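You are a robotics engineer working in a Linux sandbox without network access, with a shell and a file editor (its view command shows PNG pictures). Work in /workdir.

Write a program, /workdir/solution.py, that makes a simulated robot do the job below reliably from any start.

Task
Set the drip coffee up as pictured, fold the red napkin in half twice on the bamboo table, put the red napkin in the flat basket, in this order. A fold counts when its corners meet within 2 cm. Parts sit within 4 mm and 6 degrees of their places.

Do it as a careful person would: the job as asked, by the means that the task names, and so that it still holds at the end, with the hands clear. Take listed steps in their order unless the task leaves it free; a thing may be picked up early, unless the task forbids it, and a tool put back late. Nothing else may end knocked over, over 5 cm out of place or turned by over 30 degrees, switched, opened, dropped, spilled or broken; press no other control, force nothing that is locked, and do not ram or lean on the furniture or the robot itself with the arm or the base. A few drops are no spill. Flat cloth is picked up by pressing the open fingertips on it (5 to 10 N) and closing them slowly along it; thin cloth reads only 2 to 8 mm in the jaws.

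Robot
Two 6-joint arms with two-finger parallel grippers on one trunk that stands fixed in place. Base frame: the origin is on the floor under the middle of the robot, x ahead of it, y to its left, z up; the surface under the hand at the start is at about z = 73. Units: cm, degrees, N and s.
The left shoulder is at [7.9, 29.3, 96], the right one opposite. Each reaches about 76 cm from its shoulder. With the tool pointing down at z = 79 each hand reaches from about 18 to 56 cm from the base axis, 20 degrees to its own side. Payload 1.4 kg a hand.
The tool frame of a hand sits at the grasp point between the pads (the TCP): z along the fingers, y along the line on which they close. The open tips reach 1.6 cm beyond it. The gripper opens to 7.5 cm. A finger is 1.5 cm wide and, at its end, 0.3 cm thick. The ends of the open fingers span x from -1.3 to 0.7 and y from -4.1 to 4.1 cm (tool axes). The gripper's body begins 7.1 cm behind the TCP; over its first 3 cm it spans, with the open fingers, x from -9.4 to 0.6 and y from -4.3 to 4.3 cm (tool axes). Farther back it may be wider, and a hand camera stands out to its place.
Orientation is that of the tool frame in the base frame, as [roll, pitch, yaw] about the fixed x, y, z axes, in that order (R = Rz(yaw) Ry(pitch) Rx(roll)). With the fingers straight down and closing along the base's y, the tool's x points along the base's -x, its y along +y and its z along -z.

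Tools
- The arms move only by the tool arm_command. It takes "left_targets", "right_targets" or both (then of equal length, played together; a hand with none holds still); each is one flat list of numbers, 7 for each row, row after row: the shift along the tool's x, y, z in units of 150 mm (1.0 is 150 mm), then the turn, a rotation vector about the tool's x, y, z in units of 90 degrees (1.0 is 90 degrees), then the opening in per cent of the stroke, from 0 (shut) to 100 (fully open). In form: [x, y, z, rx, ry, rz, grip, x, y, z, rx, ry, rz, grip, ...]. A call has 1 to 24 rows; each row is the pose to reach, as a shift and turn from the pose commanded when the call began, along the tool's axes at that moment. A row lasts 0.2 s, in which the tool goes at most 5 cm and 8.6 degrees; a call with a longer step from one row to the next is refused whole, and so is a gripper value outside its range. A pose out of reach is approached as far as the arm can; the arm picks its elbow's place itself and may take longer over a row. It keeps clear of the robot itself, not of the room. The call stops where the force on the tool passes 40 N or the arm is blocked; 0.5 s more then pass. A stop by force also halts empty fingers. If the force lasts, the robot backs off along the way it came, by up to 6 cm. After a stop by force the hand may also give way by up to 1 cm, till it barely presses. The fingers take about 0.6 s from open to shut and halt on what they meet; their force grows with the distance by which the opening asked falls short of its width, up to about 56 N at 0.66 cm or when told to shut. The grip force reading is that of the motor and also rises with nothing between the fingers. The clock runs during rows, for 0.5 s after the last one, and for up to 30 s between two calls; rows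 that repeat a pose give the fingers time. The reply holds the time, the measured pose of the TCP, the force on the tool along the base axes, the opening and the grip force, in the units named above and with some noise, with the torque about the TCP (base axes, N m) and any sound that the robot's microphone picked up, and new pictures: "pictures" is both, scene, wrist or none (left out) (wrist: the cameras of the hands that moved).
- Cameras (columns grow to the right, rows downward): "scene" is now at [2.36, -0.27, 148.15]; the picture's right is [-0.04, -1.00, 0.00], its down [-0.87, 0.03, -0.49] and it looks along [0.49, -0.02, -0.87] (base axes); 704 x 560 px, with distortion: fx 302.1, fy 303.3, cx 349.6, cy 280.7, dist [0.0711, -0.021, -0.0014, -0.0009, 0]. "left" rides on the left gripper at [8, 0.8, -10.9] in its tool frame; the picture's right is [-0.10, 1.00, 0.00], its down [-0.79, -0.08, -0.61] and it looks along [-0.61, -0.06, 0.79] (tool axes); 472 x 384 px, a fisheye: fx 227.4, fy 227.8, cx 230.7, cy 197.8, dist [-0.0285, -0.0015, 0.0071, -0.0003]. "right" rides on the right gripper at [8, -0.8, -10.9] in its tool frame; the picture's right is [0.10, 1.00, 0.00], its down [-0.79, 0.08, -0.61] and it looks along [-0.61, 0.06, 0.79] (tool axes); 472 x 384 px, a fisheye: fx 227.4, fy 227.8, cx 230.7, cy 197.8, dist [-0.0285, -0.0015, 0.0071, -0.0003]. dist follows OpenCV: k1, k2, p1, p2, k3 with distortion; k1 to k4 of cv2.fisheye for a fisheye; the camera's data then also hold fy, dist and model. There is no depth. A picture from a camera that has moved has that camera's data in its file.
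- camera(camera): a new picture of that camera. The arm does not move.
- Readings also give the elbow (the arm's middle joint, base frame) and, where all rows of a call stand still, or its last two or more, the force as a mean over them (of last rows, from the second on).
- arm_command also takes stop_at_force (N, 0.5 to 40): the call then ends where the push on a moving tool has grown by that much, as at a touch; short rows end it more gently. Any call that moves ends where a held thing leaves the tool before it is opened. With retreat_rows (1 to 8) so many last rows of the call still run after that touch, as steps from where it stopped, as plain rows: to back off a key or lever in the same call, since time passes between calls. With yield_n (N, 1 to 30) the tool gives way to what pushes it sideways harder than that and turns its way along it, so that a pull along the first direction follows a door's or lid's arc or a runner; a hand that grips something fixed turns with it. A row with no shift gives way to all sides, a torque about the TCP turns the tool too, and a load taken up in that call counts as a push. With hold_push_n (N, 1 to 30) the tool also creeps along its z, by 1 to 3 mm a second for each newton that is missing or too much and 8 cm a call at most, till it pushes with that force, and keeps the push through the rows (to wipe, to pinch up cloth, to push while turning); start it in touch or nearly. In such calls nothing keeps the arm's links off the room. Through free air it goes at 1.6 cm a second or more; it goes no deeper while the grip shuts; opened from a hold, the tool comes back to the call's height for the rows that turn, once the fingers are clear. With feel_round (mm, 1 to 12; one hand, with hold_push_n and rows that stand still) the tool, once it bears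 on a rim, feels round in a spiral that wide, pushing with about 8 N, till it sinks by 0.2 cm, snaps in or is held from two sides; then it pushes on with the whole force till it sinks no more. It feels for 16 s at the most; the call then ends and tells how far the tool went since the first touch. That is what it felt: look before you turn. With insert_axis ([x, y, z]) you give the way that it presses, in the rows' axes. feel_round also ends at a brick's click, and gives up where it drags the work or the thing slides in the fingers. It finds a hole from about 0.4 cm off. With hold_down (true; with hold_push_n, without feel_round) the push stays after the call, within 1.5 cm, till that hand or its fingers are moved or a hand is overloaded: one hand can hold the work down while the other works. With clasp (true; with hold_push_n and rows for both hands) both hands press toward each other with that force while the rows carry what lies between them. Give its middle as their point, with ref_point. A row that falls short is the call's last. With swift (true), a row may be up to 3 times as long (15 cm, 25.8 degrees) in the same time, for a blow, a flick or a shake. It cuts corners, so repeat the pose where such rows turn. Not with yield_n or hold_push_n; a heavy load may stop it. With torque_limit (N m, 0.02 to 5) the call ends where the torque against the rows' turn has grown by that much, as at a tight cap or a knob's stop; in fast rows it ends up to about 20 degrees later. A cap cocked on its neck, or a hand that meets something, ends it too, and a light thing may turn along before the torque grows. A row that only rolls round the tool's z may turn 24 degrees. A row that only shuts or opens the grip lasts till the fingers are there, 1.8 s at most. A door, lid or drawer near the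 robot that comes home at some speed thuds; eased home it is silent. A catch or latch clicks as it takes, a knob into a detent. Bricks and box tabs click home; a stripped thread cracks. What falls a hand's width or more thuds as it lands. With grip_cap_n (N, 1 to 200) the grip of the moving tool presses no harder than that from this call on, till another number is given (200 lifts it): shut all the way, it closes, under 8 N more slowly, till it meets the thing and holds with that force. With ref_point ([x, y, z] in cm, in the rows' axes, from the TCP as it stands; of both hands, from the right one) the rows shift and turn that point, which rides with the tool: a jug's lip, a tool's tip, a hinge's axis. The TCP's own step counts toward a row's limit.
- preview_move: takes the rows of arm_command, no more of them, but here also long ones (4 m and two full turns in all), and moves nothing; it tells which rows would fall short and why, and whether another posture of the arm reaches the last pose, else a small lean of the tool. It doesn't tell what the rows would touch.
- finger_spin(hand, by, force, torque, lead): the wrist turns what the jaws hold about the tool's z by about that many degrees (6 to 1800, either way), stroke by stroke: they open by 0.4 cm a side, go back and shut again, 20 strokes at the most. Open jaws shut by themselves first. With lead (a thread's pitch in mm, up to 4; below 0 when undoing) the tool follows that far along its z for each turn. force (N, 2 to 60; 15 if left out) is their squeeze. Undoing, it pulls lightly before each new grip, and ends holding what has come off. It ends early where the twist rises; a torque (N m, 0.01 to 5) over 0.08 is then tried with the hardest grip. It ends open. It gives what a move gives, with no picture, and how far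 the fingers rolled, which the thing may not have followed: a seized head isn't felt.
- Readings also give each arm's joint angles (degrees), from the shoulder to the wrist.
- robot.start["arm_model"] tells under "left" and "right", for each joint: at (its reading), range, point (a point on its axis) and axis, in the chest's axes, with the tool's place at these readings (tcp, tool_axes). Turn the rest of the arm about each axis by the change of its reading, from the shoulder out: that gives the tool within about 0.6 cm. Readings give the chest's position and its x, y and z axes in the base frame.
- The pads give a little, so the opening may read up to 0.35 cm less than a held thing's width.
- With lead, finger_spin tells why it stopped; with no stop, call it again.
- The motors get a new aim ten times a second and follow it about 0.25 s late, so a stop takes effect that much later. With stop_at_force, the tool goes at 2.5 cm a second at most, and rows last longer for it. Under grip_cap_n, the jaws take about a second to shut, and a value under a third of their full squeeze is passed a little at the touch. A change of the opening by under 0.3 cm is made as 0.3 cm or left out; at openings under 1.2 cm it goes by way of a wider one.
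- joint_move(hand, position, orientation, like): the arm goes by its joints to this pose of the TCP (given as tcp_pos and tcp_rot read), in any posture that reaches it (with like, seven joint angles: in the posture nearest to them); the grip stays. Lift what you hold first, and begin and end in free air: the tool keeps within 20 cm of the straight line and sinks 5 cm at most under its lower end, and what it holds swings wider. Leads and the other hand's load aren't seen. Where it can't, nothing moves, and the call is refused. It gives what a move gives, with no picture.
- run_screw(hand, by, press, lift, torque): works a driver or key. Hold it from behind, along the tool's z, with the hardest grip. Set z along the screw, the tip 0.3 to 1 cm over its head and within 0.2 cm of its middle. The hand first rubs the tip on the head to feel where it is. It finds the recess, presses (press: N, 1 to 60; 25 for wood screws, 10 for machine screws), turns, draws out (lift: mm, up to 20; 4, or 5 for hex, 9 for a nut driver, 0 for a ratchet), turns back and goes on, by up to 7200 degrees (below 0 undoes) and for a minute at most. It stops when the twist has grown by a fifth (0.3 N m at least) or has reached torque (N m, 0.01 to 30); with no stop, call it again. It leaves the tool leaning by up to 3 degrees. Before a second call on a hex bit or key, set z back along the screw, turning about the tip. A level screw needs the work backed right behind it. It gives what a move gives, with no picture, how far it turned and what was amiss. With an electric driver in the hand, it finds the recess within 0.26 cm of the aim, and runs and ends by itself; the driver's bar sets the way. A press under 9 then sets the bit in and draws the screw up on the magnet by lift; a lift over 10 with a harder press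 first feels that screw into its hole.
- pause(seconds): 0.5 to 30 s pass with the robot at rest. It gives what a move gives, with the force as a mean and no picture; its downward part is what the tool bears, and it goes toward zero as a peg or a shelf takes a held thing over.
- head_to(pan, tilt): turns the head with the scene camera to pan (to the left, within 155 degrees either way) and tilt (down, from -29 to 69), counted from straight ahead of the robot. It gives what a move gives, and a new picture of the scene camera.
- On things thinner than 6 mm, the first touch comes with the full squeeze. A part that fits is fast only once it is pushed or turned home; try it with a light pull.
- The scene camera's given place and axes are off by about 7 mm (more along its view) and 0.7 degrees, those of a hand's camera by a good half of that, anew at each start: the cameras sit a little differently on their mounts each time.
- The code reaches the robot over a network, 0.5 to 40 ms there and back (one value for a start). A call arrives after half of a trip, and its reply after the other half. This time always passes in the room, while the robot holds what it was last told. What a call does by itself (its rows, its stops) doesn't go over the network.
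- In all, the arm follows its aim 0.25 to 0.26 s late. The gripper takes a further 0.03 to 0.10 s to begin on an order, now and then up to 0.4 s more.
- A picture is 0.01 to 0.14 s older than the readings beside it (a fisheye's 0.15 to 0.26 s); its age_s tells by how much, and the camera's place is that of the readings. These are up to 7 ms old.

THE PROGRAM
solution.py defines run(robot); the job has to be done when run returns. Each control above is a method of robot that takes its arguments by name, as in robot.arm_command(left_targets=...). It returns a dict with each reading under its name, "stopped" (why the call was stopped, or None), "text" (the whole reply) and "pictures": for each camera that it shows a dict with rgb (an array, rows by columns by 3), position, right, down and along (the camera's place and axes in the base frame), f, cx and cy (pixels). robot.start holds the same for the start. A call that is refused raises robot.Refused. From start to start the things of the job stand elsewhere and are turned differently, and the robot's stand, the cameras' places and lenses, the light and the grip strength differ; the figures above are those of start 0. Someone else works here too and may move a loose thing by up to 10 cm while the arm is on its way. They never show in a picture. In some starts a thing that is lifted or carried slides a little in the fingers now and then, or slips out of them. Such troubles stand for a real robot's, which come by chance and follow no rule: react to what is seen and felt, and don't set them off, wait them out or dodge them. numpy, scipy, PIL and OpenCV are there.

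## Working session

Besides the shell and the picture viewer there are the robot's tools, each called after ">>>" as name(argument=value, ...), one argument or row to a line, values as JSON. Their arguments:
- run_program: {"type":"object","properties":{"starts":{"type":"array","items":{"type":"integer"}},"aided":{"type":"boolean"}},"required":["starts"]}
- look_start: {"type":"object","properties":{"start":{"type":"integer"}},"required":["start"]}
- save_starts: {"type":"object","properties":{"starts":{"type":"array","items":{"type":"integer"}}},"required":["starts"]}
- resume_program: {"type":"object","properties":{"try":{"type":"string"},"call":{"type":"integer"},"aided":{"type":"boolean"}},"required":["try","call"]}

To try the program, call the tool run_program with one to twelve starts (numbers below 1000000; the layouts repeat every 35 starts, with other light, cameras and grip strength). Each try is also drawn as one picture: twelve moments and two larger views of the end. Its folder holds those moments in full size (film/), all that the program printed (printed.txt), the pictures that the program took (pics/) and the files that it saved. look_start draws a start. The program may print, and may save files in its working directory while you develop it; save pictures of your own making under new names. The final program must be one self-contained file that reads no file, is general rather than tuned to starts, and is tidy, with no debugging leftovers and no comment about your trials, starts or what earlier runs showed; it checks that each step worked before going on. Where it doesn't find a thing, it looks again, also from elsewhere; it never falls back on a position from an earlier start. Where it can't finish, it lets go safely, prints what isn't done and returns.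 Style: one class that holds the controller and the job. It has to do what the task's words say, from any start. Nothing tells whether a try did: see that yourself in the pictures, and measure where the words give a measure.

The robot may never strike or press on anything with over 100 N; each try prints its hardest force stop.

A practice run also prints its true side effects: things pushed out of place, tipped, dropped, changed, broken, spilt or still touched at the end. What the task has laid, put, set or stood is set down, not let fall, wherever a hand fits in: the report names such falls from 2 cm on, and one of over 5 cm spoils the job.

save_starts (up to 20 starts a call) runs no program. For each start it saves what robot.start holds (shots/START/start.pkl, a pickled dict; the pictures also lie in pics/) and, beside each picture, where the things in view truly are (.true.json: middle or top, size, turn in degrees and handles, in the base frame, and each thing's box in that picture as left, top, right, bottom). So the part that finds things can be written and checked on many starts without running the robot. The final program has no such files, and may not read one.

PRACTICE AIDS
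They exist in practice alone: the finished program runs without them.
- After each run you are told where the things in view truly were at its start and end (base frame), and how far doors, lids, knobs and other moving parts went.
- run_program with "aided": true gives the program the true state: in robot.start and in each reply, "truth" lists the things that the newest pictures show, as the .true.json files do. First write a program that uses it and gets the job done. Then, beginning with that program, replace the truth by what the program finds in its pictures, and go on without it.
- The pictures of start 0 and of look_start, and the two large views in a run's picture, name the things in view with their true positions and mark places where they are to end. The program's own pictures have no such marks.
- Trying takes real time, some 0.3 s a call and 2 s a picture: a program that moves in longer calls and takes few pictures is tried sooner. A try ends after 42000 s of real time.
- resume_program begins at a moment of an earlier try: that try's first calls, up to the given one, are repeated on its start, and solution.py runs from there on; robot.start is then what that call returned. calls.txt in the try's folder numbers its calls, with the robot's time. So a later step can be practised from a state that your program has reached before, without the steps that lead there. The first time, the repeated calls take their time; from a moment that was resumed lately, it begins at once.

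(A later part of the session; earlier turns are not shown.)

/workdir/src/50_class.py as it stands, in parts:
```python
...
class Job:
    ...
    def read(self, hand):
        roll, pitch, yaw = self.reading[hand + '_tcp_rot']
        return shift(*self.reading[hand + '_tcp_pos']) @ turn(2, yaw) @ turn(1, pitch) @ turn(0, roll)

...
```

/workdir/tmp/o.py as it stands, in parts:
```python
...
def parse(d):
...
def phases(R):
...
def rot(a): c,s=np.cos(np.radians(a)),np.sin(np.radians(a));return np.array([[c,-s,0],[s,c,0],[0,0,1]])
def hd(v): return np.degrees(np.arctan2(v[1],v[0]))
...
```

View /workdir/tmp/a.png

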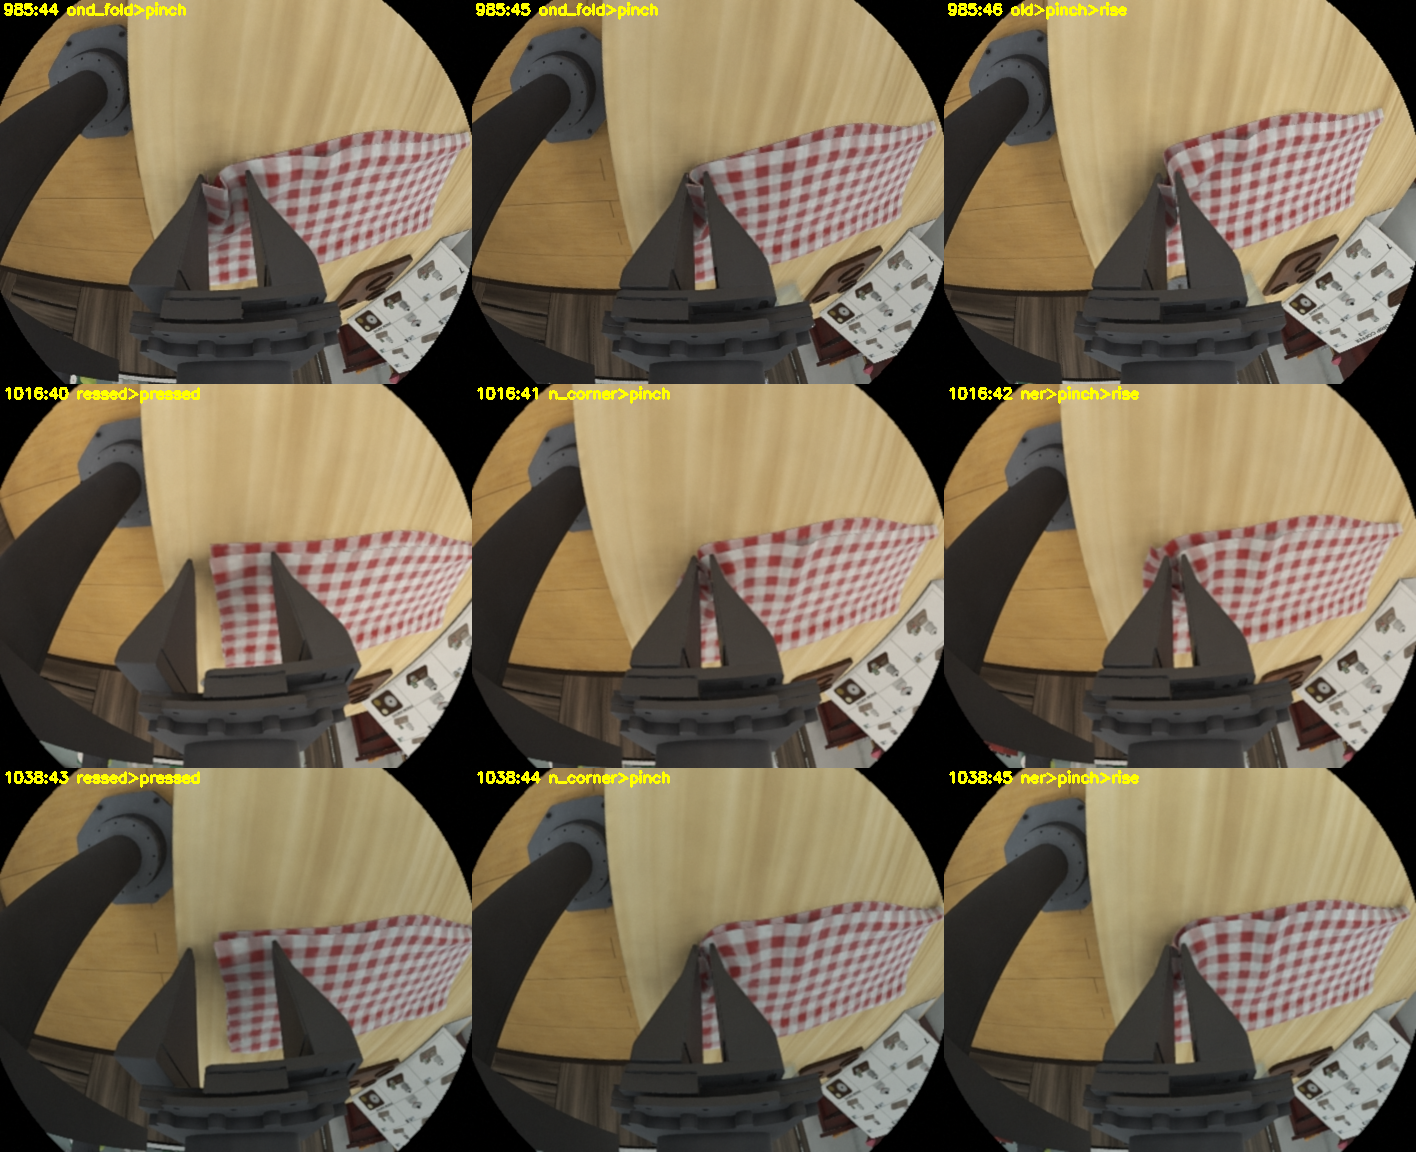

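```bash
cd /workdir/tmp && python3 o.py 052 opnr opnl pre F2 SW cap END | cut -c1-120
```

```text
1190 ['Done.']
   opnr#148 c0  0.9, 0.0, 0.0 | c1 -3.9,-0.9, 3.4 | c2 -4.0,-1.6, 3.0 MAX 6.0 xy 5.2 mid 3.2
   opnl#151 c0  0.9, 0.0, 0.0 | c1 -2.1,-1.3, 3.6 | c2 -2.4,-1.3, 3.5 MAX 5.0 xy 3.6 mid 2.6
   pre #154 c0  0.8, 0.2, 0.0 | c1  0.7,-0.5, 0.7 | c2 -0.2,-1.3, 1.8 MAX 2.5 xy 1.8 mid 1.6
   F2  #158 c0  1.0, 0.2, 0.0 | c1  0.9,-0.6, 0.6 | c2  0.8,-1.5, 1.3 MAX 2.2 xy 1.8 mid 1.4
   SW  #163 c0  0.9, 0.3, 0.0 | c1  0.8,-0.3, 0.5 | c2  0.5,-1.3, 1.2 MAX 2.0 xy 1.6 mid 1.2
   cap #168 c0  0.9, 0.4, 0.0 | c1  0.8,-0.3, 0.6 | c2  0.4,-0.9, 1.0 MAX 1.7 xy 1.4 mid 0.9
   END #174 c0  0.5, 0.4, 0.0 | c1  0.2,-0.3, 0.6 | c2 -0.2,-0.6, 0.8 MAX 1.5 xy 1.2 mid 0.7
1192 ['Done.']
   opnr#149 c0  1.5,-0.5, 0.0 | c1 -1.7,-0.2, 2.8 | c2 -1.7,-1.0, 2.2 MAX 4.3 xy 3.3 mid 2.3
   opnl#152 c0  1.5,-0.4, 0.2 | c1  0.9,-0.0, 2.0 | c2 -1.6,-0.6, 2.7 MAX 4.0 xy 3.2 mid 2.4
   pre #155 c0  1.5,-0.4, 0.0 | c1  1.3, 0.2, 0.5 | c2  1.2,-0.7, 1.0 MAX 1.7 xy 1.5 mid 1.1
   F2  #159 c0  1.5,-0.4, 0.0 | c1  1.4, 0.3, 0.5 | c2  2.3,-1.3, 0.2 MAX 2.7 xy 2.7 mid 1.4
   SW  #164 c0  1.5,-0.4, 0.0 | c1  1.3, 0.3, 0.6 | c2  2.3,-1.2, 0.1 MAX 2.6 xy 2.6 mid 1.3
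   cap #169 c0  1.6,-0.2, 0.0 | c1  1.3, 0.4, 0.6 | c2  1.7,-0.7, 0.1 MAX 1.8 xy 1.8 mid 1.2
   END #175 c0  1.5,-0.6, 0.0 | c1  1.0, 0.1, 0.6 | c2  0.8,-0.6, 0.4 MAX 1.6 xy 1.6 mid 0.9
1196 ['Done.']
   opnr#146 c0  0.5,-0.5, 0.0 | c1 -3.4,-1.6, 1.9 | c2 -3.4,-0.9, 2.2 MAX 4.5 xy 4.1 mid 2.4
   opnl#149 c0  0.5,-0.2, 0.0 | c1 -1.1,-1.4, 2.1 | c2 -1.4,-0.8, 2.0 MAX 2.9 xy 2.0 mid 1.5
   pre #152 c0  0.5,-0.2, 0.0 | c1 -1.0,-1.5, 2.1 | c2 -1.4,-0.8, 2.0 MAX 2.8 xy 1.9 mid 1.5
   F2  #156 c0  0.3,-0.1, 0.0 | c1  0.0,-1.0, 1.3 | c2 -0.6,-0.3, 0.7 MAX 1.7 xy 1.0 mid 1.0
   SW  #161 c0  0.3,-0.1, 0.0 | c1  0.0,-1.0, 1.3 | c2 -0.8,-0.1, 0.7 MAX 1.6 xy 1.2 mid 1.1
   cap #166 c0  0.4,-0.1, 0.0 | c1  0.1,-1.1, 1.4 | c2 -4.0, 1.4, 0.2 MAX 4.9 xy 4.8 mid 3.4
   END #172 c0  0.7,-0.2, 0.0 | c1  0.2,-1.1, 1.3 | c2 -3.6, 1.9, 0.0 MAX 5.0 xy 4.8 mid 3.4
1198 ['Done.']
   opnr#193 c0  0.1, 0.3, 0.0 | c1 -5.3,-1.3, 2.0 | c2 -5.3,-0.9, 2.2 MAX 6.1 xy 5.7 mid 3.1
   opnl#196 c0  0.1, 0.4, 0.0 | c1 -5.2,-2.6, 3.4 | c2 -4.9,-1.4, 3.8 MAX 6.9 xy 6.1 mid 3.6
   pre #199 c0  0.1, 0.5, 0.0 | c1 -0.4,-0.9, 1.9 | c2 -2.4,-0.7, 2.3 MAX 3.6 xy 2.7 mid 2.2
   F2  #203 c0  0.1, 0.6, 0.0 | c1  0.6,-0.8, 1.1 | c2 -0.5,-0.5, 1.1 MAX 1.8 xy 1.5 mid 1.0
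   SW  #208 c0  0.1, 0.6, 0.0 | c1  0.5,-0.8, 1.1 | c2 -0.6,-0.3, 1.1 MAX 1.8 xy 1.5 mid 1.0
   cap #213 c0 -0.1, 0.6, 0.0 | c1  0.6,-0.8, 1.1 | c2 -1.4,-0.2, 1.0 MAX 2.1 xy 2.1 mid 1.3
   END #219 c0  0.1, 0.7, 0.0 | c1  0.1,-0.5, 1.3 | c2 -1.6, 0.3, 1.0 MAX 2.0 xy 1.9 mid 1.3
1200 ['the tea has been moved', "the napkin's hem is not where it was", "the napkin's hem is not where it was", '       
   opnl#140 a 11 0-3  0.2,-0.0, 0.1 | 1-2  0.1, 0.3, 0.4
   pre #145 a 11 0-3  0.2,-0.0, 0.1 | 1-2  0.1, 0.4,-0.1
   opnl#153 a 11 0-3  0.2, 0.1, 0.1 | 1-2  0.1,-0.0, 0.9
   pre #158 a 12 0-3  0.2, 0.1, 0.1 | 1-2 -0.2, 0.1, 0.3
   opnl#166 a 12 0-3  0.3, 0.1, 0.1 | 1-2 -0.1, 0.3, 0.5
   pre #171 a 12 0-3  0.3, 0.1, 0.1 | 1-2 -0.2, 0.5, 0.2
   F2  #183 a 12 0-3  0.2, 0.6, 0.0 | 1-2  0.2, 1.4, 1.6
   opnl#192 a  9 0-3  0.2, 0.8, 0.0 | 1-2  0.0, 0.9, 0.3
   pre #197 a  9 0-3  0.2, 0.8, 0.0 | 1-2  0.3, 1.0, 0.9
   opnl#205 a  9 0-3  0.1, 0.9, 0.0 | 1-2 -0.1, 0.6, 0.5
   pre #210 a  9 0-3  0.1, 0.9, 0.0 | 1-2 -0.2, 0.8, 0.6
   opnl#218 a 10 0-3 -0.0, 1.1, 0.0 | 1-2  0.9, 0.3, 2.2
   pre #223 a 10 0-3 -0.0, 1.1, 0.0 | 1-2 -0.1, 0.5, 0.0
1202 ['Done.']
   opnl#118 a 11 0-3  0.1,-0.3, 0.1 | 1-2 -0.4,-0.4, 0.1
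   pre #123 a 11 0-3  0.1,-0.3, 0.1 | 1-2 -0.4,-0.5,-0.1
   opnr#149 c0  0.2, 0.3, 0.0 | c1 -4.0,-1.8, 2.5 | c2 -3.9,-1.0, 2.3 MAX 5.3 xy 4.6 mid 2.7
   opnl#152 c0  0.1, 0.4, 0.0 | c1 -2.3,-1.5, 2.3 | c2 -3.8, 0.2, 1.5 MAX 4.2 xy 3.9 mid 2.4
   pre #155 c0  0.0, 0.6, 0.0 | c1 -1.3,-1.4, 1.7 | c2 -3.4, 0.1, 1.7 MAX 3.9 xy 3.5 mid 2.4
   F2  #159 c0 -0.0, 0.7, 0.0 | c1 -0.2,-0.7, 1.3 | c2 -0.7,-0.2, 0.8 MAX 1.9 xy 1.4 mid 1.0
   SW  #164 c0 -0.0, 0.6, 0.0 | c1 -0.3,-0.8, 1.4 | c2 -1.1, 0.2, 1.1 MAX 2.0 xy 1.4 mid 1.1
   cap #169 c0  0.1, 0.7, 0.0 | c1 -0.1,-0.7, 1.3 | c2 -0.8, 0.3, 0.6 MAX 1.9 xy 1.4 mid 1.1
   END #175 c0  0.1, 0.7, 0.1 | c1 -0.5,-0.6, 1.3 | c2 -0.9, 0.3, 0.7 MAX 1.9 xy 1.4 mid 1.1
1204 ['Done.']
   opnr#170 c0  0.9,-1.0, 0.0 | c1 -2.6,-2.2, 3.9 | c2 -2.5,-0.6, 1.5 MAX 5.4 xy 3.7 mid 3.2
   opnl#173 c0  0.9,-0.9, 0.0 | c1 -1.6,-1.7, 3.2 | c2 -2.2,-0.0, 0.9 MAX 4.1 xy 3.2 mid 2.6
   pre #176 c0  0.8,-0.8, 0.0 | c1 -0.4,-2.2, 2.8 | c2 -1.8,-0.1, 0.8 MAX 3.6 xy 2.7 mid 2.4
   F2  #180 c0  0.8,-0.7, 0.0 | c1  1.6,-2.5, 0.9 | c2  0.7,-0.6, 0.9 MAX 3.1 xy 3.0 mid 1.8
   SW  #185 c0  0.7,-0.6, 0.1 | c1  1.8,-2.4, 0.6 | c2  0.6,-0.3, 0.9 MAX 3.1 xy 3.0 mid 1.9
   cap #190 c0  0.8,-0.5, 0.0 | c1  1.3,-2.7, 0.8 | c2 -0.5,-0.7, 0.9 MAX 3.1 xy 3.0 mid 2.0
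   END #196 c0  0.2,-0.3, 0.0 | c1  0.1,-2.5, 1.0 | c2 -1.2,-0.3, 0.7 MAX 2.7 xy 2.6 mid 1.8
1206 ['Done.']
   opnr#133 c0  1.2,-1.7, 0.2 | c1 -3.3,-0.2, 3.0 | c2 -3.4,-1.4, 3.2 MAX 5.5 xy 4.8 mid 3.1
   opnl#136 c0  1.1,-1.0, 0.0 | c1 -1.0, 0.2, 2.2 | c2 -2.2,-0.8, 3.0 MAX 4.5 xy 3.3 mid 2.4
   pre #139 c0  1.1,-0.9, 0.0 | c1 -0.4, 0.6, 0.4 | c2 -1.3,-0.5, 2.3 MAX 3.3 xy 2.4 mid 2.0
   F2  #143 c0  1.0,-0.8, 0.1 | c1 -0.5, 0.6, 0.6 | c2 -0.3,-0.1, 0.7 MAX 2.1 xy 2.1 mid 1.2
   SW  #148 c0  0.9,-0.8, 0.1 | c1 -0.6, 0.7, 0.6 | c2 -0.4, 0.3, 0.6 MAX 2.2 xy 2.1 mid 1.3
   cap #153 c0  1.0,-0.8, 0.1 | c1 -0.6, 0.7, 0.6 | c2 -0.4, 0.5, 0.5 MAX 2.2 xy 2.2 mid 1.4
   END #159 c0  0.6,-0.7, 0.2 | c1 -1.0, 0.8, 0.4 | c2 -0.7, 0.6, 0.4 MAX 2.2 xy 2.2 mid 1.2
1209 ["the napkin's hem is not where it was", 'Done.']
   F2  #120 a  6 0-3  0.6,-1.2, 0.1 | 1-2 -0.9,-0.5, 0.2
   opnr#144 c0  0.9,-0.7, 0.1 | c1 -2.8,-1.9, 4.4 | c2 -2.9,-0.9, 3.9 MAX 5.8 xy 3.9 mid 3.0
   opnl#147 c0  0.8,-0.3, 0.0 | c1 -1.2,-1.5, 3.7 | c2 -1.5,-0.7, 3.1 MAX 4.4 xy 2.4 mid 2.3
   pre #150 c0  0.7,-0.1, 0.0 | c1  0.9,-0.1, 0.8 | c2  0.1,-0.0, 0.5 MAX 1.2 xy 0.9 mid 0.7
   F2  #154 c0  0.7,-0.0, 0.0 | c1  0.9,-0.1, 0.8 | c2  0.2, 0.2, 0.3 MAX 1.2 xy 0.9 mid 0.7
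   SW  #159 c0  0.7, 0.0, 0.0 | c1  0.8, 0.1, 0.8 | c2 -0.0, 0.6, 0.2 MAX 1.1 xy 0.9 mid 0.7
   cap #164 c0  0.8, 0.0, 0.0 | c1  1.0,-0.3, 0.8 | c2 -0.6, 0.3, 0.3 MAX 1.8 xy 1.7 mid 0.9
   END #170 c0  0.6,-0.1, 0.0 | c1  0.9,-0.7, 0.8 | c2 -1.0, 0.8, 0.2 MAX 2.5 xy 2.4 mid 1.4
1212 ['Done.']
   opnl#127 a 10 0-3  0.3,-1.0, 0.6 | 1-2 -0.2, 0.3, 0.3
   pre #132 a 10 0-3  0.3,-1.0, 0.6 | 1-2 -0.2, 0.4, 0.3
   opnr#158 c0  0.8,-0.1, 0.2 | c1 -2.8,-1.6, 4.5 | c2 -2.9,-1.6, 3.9 MAX 5.8 xy 4.0 mid 2.9
   opnl#161 c0  0.6, 0.4, 0.1 | c1 -0.1,-1.3, 3.4 | c2 -2.0,-1.4, 4.1 MAX 5.1 xy 3.1 mid 2.8
   pre #164 c0  0.5, 0.8, 0.0 | c1  1.6,-0.4, 0.6 | c2  0.7,-0.6, 1.0 MAX 1.7 xy 1.6 mid 0.9
   F2  #168 c0  0.5, 0.8, 0.0 | c1  1.5, 0.3, 0.1 | c2  0.9, 0.2, 0.2 MAX 1.6 xy 1.6 mid 0.8
   SW  #173 c0  0.5, 0.8, 0.0 | c1  1.6, 0.3, 0.1 | c2  1.0, 0.1, 0.2 MAX 1.6 xy 1.6 mid 0.8
   cap #178 c0  0.5, 0.8, 0.0 | c1  1.4, 0.4, 0.0 | c2  0.6, 0.2, 0.2 MAX 1.5 xy 1.5 mid 0.8
   END #184 c0  0.4, 0.7, 0.0 | c1  1.2, 0.2, 0.0 | c2  0.4, 0.0, 0.2 MAX 1.2 xy 1.2 mid 0.7
1215 ['Done.']
   opnr#144 c0  0.3, 0.1, 0.3 | c1 -5.2, 0.1, 1.9 | c2 -5.3,-0.5, 2.1 MAX 6.0 xy 5.7 mid 3.0
   opnl#147 c0  0.3, 0.1, 0.3 | c1 -4.5,-0.2, 2.1 | c2 -3.9,-0.5, 2.7 MAX 5.2 xy 4.8 mid 2.6
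   pre #150 c0  0.4, 0.2, 0.1 | c1 -2.8,-0.6, 2.6 | c2 -3.0,-0.7, 2.6 MAX 4.3 xy 3.5 mid 2.2
   F2  #154 c0  0.3, 0.6, 0.1 | c1 -1.0, 0.0, 1.9 | c2 -1.4,-0.8, 1.1 MAX 2.5 xy 2.2 mid 1.3
   SW  #159 c0  0.1, 0.7, 0.1 | c1 -0.9,-0.3, 1.8 | c2 -1.0,-1.2, 1.0 MAX 2.4 xy 2.2 mid 1.2
   cap #164 c0  0.7, 1.2, 0.0 | c1 -0.5, 0.4, 1.9 | c2 -1.0,-0.4, 1.1 MAX 2.6 xy 2.3 mid 1.5
   END #170 c0 -0.1, 1.4, 0.0 | c1 -1.1, 0.5, 1.9 | c2 -1.3,-0.4, 1.2 MAX 2.5 xy 2.2 mid 1.4
1218 ['Done.']
   opnl#127 a 12 0-3  0.9,-1.7, 0.2 | 1-2  0.2, 0.8,-0.5
   pre #132 a 12 0-3  0.9,-1.7, 0.2 | 1-2  0.2, 0.8,-0.5
   opnr#170 c0  1.1,-0.0, 0.0 | c1 -5.1,-0.3, 4.4 | c2 -5.1,-1.1, 3.2 MAX 7.6 xy 6.3 mid 3.9
   opnl#173 c0  1.1, 0.1, 0.0 | c1 -4.9,-0.1, 4.7 | c2 -5.6,-0.4, 2.5 MAX 7.7 xy 6.7 mid 3.9
   pre #176 c0  1.1, 0.1, 0.0 | c1 -4.3,-2.0, 1.9 | c2 -4.0, 0.3, 1.3 MAX 6.1 xy 5.8 mid 3.2
   F2  #180 c0  1.1, 0.3, 0.0 | c1 -0.2,-1.7, 2.8 | c2 -3.8, 1.1, 2.0 MAX 5.3 xy 4.9 mid 3.3
   SW  #185 c0  1.0, 0.5, 0.0 | c1 -2.3,-0.7, 2.6 | c2 -4.8,-0.2, 2.5 MAX 6.4 xy 5.8 mid 3.5
   cap #200 c0  1.0, 0.6, 0.0 | c1 -1.2,-1.5, 2.9 | c2 -6.6,-0.1, 1.8 MAX 7.8 xy 7.6 mid 4.9
   END #206 c0  0.1, 1.4, 0.7 | c1 -2.2,-8.1,-0.1 | c2 -9.3,-8.5,-2.6 MAX 14.0 xy 13.7 mid 8.3
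```

```bash
cd /workdir/tmp && ls -la ../runs/04[3-7]*/log.pkl ../runs/050*/log.pkl 2>/dev/null | awk '{print $5,$9}' | sed 's#../runs/##' | tr '\n' ' ' | cut -c1-3000
```

```text
32486025 043_start875/log.pkl 31208615 043_start878/log.pkl 29797524 043_start879/log.pkl 31204215 043_start885/log.pkl 31465753 043_start888/log.pkl 31904931 043_start889/log.pkl 31324031 043_start890/log.pkl 30362187 043_start893/log.pkl 19585767 043_start894/log.pkl 30170140 043_start897/log.pkl 30962422 043_start900/log.pkl 30159600 043_start903/log.pkl 16038578 044_start910/log.pkl 35050091 044_start911/log.pkl 38337352 044_start912/log.pkl 32875375 044_start915/log.pkl 7301551 044_start916/log.pkl 35998320 044_start917/log.pkl 36609897 044_start919/log.pkl 34808794 044_start922/log.pkl 33787469 044_start926/log.pkl 33976657 044_start927/log.pkl 10142914 044_start931/log.pkl 1516433 044_start933/log.pkl 31725756 045_start946/log.pkl 33759174 045_start947/log.pkl 32900642 045_start950/log.pkl 34116822 045_start951/log.pkl 34931606 045_start952/log.pkl 26086635 045_start954/log.pkl 33197142 045_start957/log.pkl 32725177 045_start961/log.pkl 32734696 045_start962/log.pkl 33245008 045_start966/log.pkl 7383166 045_start968/log.pkl 34448530 045_start969/log.pkl 32983782 046_start1001/log.pkl 33210066 046_start1003/log.pkl 35550968 046_start1004/log.pkl 35372803 046_start981/log.pkl 39882632 046_start982/log.pkl 34437406 046_start985/log.pkl 34942236 046_start986/log.pkl 36986082 046_start987/log.pkl 38199718 046_start989/log.pkl 34774648 046_start992/log.pkl 35327365 046_start996/log.pkl 34840471 046_start997/log.pkl 39124181 047_start1016/log.pkl 33607147 047_start1020/log.pkl 32544272 047_start1021/log.pkl 27700340 047_start1022/log.pkl 34069340 047_start1031/log.pkl 35273767 047_start1032/log.pkl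 10652150 047_start1036/log.pkl 40739557 047_start1038/log.pkl 34058008 047_start1040/log.pkl 24369670 047_start1042/log.pkl 11445141 050_start1120/log.pkl 11621677 050_start1121/log.pkl 14064360 050_start1122/log.pkl 11228036 050_start1123/log.pkl 11627972 050_start1125/log.pkl 14442044 050_start1127/log.pkl 14796239 050_start1129/log.pkl 17557644 050_start1131/log.pkl 11717682 050_start1133/log.pkl 11510553 050_start1137/log.pkl 14204575 050_start1146/log.pkl 13823284 050_start1150/log.pkl 
```

```bash
cd /workdir/tmp && cat > o3.py <<'E'
from o import *
for run in sys.argv[1:]:
  for d in sorted(glob.glob('/workdir/runs/'+run+'_*')):
    R=parse(d);L=open(d+'/out.txt').read().split('\n');P=phases(R)
    F=[e for t,e in P if t=='F2' and norm(e['C'][0]-e['C'][1])<20]
    if not F: continue
    a=[hd(e['C'][3]-e['C'][2]) for t,e in P if t=='F1'][-1];Rm=rot(a);byi={e['i']:e for e in R};s=''
    for l in L:
        if l.startswith('@ shortfall'):
            w=l.split();e=byi.get(int(w[4])) or byi.get(int(w[4])-1);D=(e['C']-e['C'][3])@Rm
            s+=' | sf %5.2f u %4.1f z %.1f'%(float(w[2]),D[1:3,0].mean(),D[1:3,2].mean())
    D=(F[0]['C']-F[0]['C'][3])@Rm
    print(d[-4:],'final u %4.1f z %.1f c0u %4.1f'%(D[1:3,0].mean(),D[1:3,2].mean(),D[0,0]),s)
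E
python3 o3.py 052; grep -h "second_fold>lead l\|second_fold>align" ../runs/052_start1192/out.txt | cut -c1-170
```

```text
1190 final u  0.8 z 0.9 c0u  1.0  | sf  0.88 u -3.9 z 5.0 | sf  0.77 u -2.5 z 3.1 | sf  0.40 u -5.2 z 4.9 | sf  0.43 u -4.0 z 3.2
1192 final u  1.8 z 0.3 c0u  1.5  | sf -0.85 u -3.6 z 4.6 | sf -0.07 u -2.3 z 2.5 | sf -0.19 u -2.7 z 4.0 | sf  0.20 u -1.6 z 2.5
1196 final u -0.3 z 1.0 c0u  0.3  | sf -0.34 u -4.6 z 3.8 | sf  0.10 u -3.5 z 2.0
1198 final u  0.0 z 1.1 c0u  0.1  | sf  0.46 u -4.9 z 4.0 | sf  1.09 u -3.6 z 1.9 | sf  0.65 u -6.1 z 3.8 | sf  0.47 u -4.6 z 2.0 | sf  0.21 u -7.1 z 4.0 | sf  0.29 u -5.3 z 2.1
1202 final u -0.4 z 1.0 c0u -0.1  | sf  0.25 u -5.0 z 4.2 | sf  0.43 u -3.9 z 2.4
1204 final u  1.1 z 0.9 c0u  0.8  | sf -0.54 u -4.5 z 4.5 | sf -0.09 u -3.8 z 2.7 | sf -0.35 u -4.0 z 4.5 | sf -0.28 u -2.6 z 2.7
1206 final u -0.4 z 0.7 c0u  1.0  | sf  0.15 u -4.8 z 5.0 | sf  0.47 u -3.4 z 3.1
1209 final u  0.6 z 0.6 c0u  0.7  | sf -0.35 u -4.5 z 5.9 | sf -0.31 u -3.0 z 4.2
1212 final u  1.3 z 0.1 c0u  0.5  | sf  0.07 u -4.3 z 6.0 | sf  0.73 u -2.9 z 4.2
1215 final u -1.2 z 1.5 c0u  0.3  | sf  0.46 u -4.5 z 3.8 | sf  0.76 u -3.2 z 2.2 | sf  0.54 u -5.6 z 3.9 | sf  0.81 u -4.3 z 2.1 | sf  0.04 u -6.5 z 3.8 | sf  0.29 u -5.3 z 2.0
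1218 final u -2.0 z 2.4 c0u  1.1  | sf  6.01 u -4.5 z 5.5 | sf  6.73 u -3.1 z 3.7 | sf  4.83 u -6.5 z 5.5 | sf  5.91 u -4.8 z 3.8 | sf  4.80 u -6.6 z 5.6 | sf  5.78 u -5.1 z 3.8
#194 t457 w2003 second_fold>lead l 15 [23.98 19.13 80.3 ] lag [ 0.18 -0.38 -0.06] F [0.7, -0.9, -0.5] gap 0.23 34.9 
#195 t462 w2051 second_fold>lead l 20 [33.24 20.34 85.53] lag [-0.23 -0.14 -0.07] F [-1.3, 0.9, -1.1] gap 0.23 35.0 
#196 t465 w2074 second_fold>lead l 9 [37.84 22.46 81.62] lag [-0.26  0.14  0.  ] F [-0.4, 0.2, 0.7] gap 0.23 35.0 
#197 t467 w2099 second_fold>lead l 8 [42.28 23.38 80.65] lag [-0.12 -0.01  0.03] F [-1.0, 1.0, 0.4] gap 0.23 34.6 
#198 t470 w2124 second_fold>lead l 7 [43.64 23.87 78.14] lag [-0.15  0.    0.14] F [-0.4, -1.2, -0.7] gap 0.23 34.8 
#199 t472 w2151 second_fold>lead l 6 [45.03 24.17 76.26] lag [-0.11 -0.03  0.06] F [-0.2, -0.6, 0.1] gap 0.23 34.8 
#200 t474 w2180 second_fold>lead l 6 [44.64 24.24 77.69] lag [-0.09 -0.09 -0.32] F [0.5, -0.1, -0.7] gap 0.23 35.4 
#201 t476 w2208 second_fold>lead l 6 [45.74 24.17 76.22] lag [-0.23 -0.    0.01] F [-0.3, 0.4, 0.7] gap 0.23 35.1 
#206 t486 w2312 second_fold>lead l 3 [45.91 24.67 75.78] lag [-0.02  0.15  0.08] F [-0.6, 0.1, 1.2] gap 0.23 34.5 
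#207 t487 w2320 second_fold>align>nudge l 1 [45.87 24.34 75.84] lag [-0.02  0.12  0.19] F [0.8, 0.4, 0.5] gap 0.23 34.9 
```

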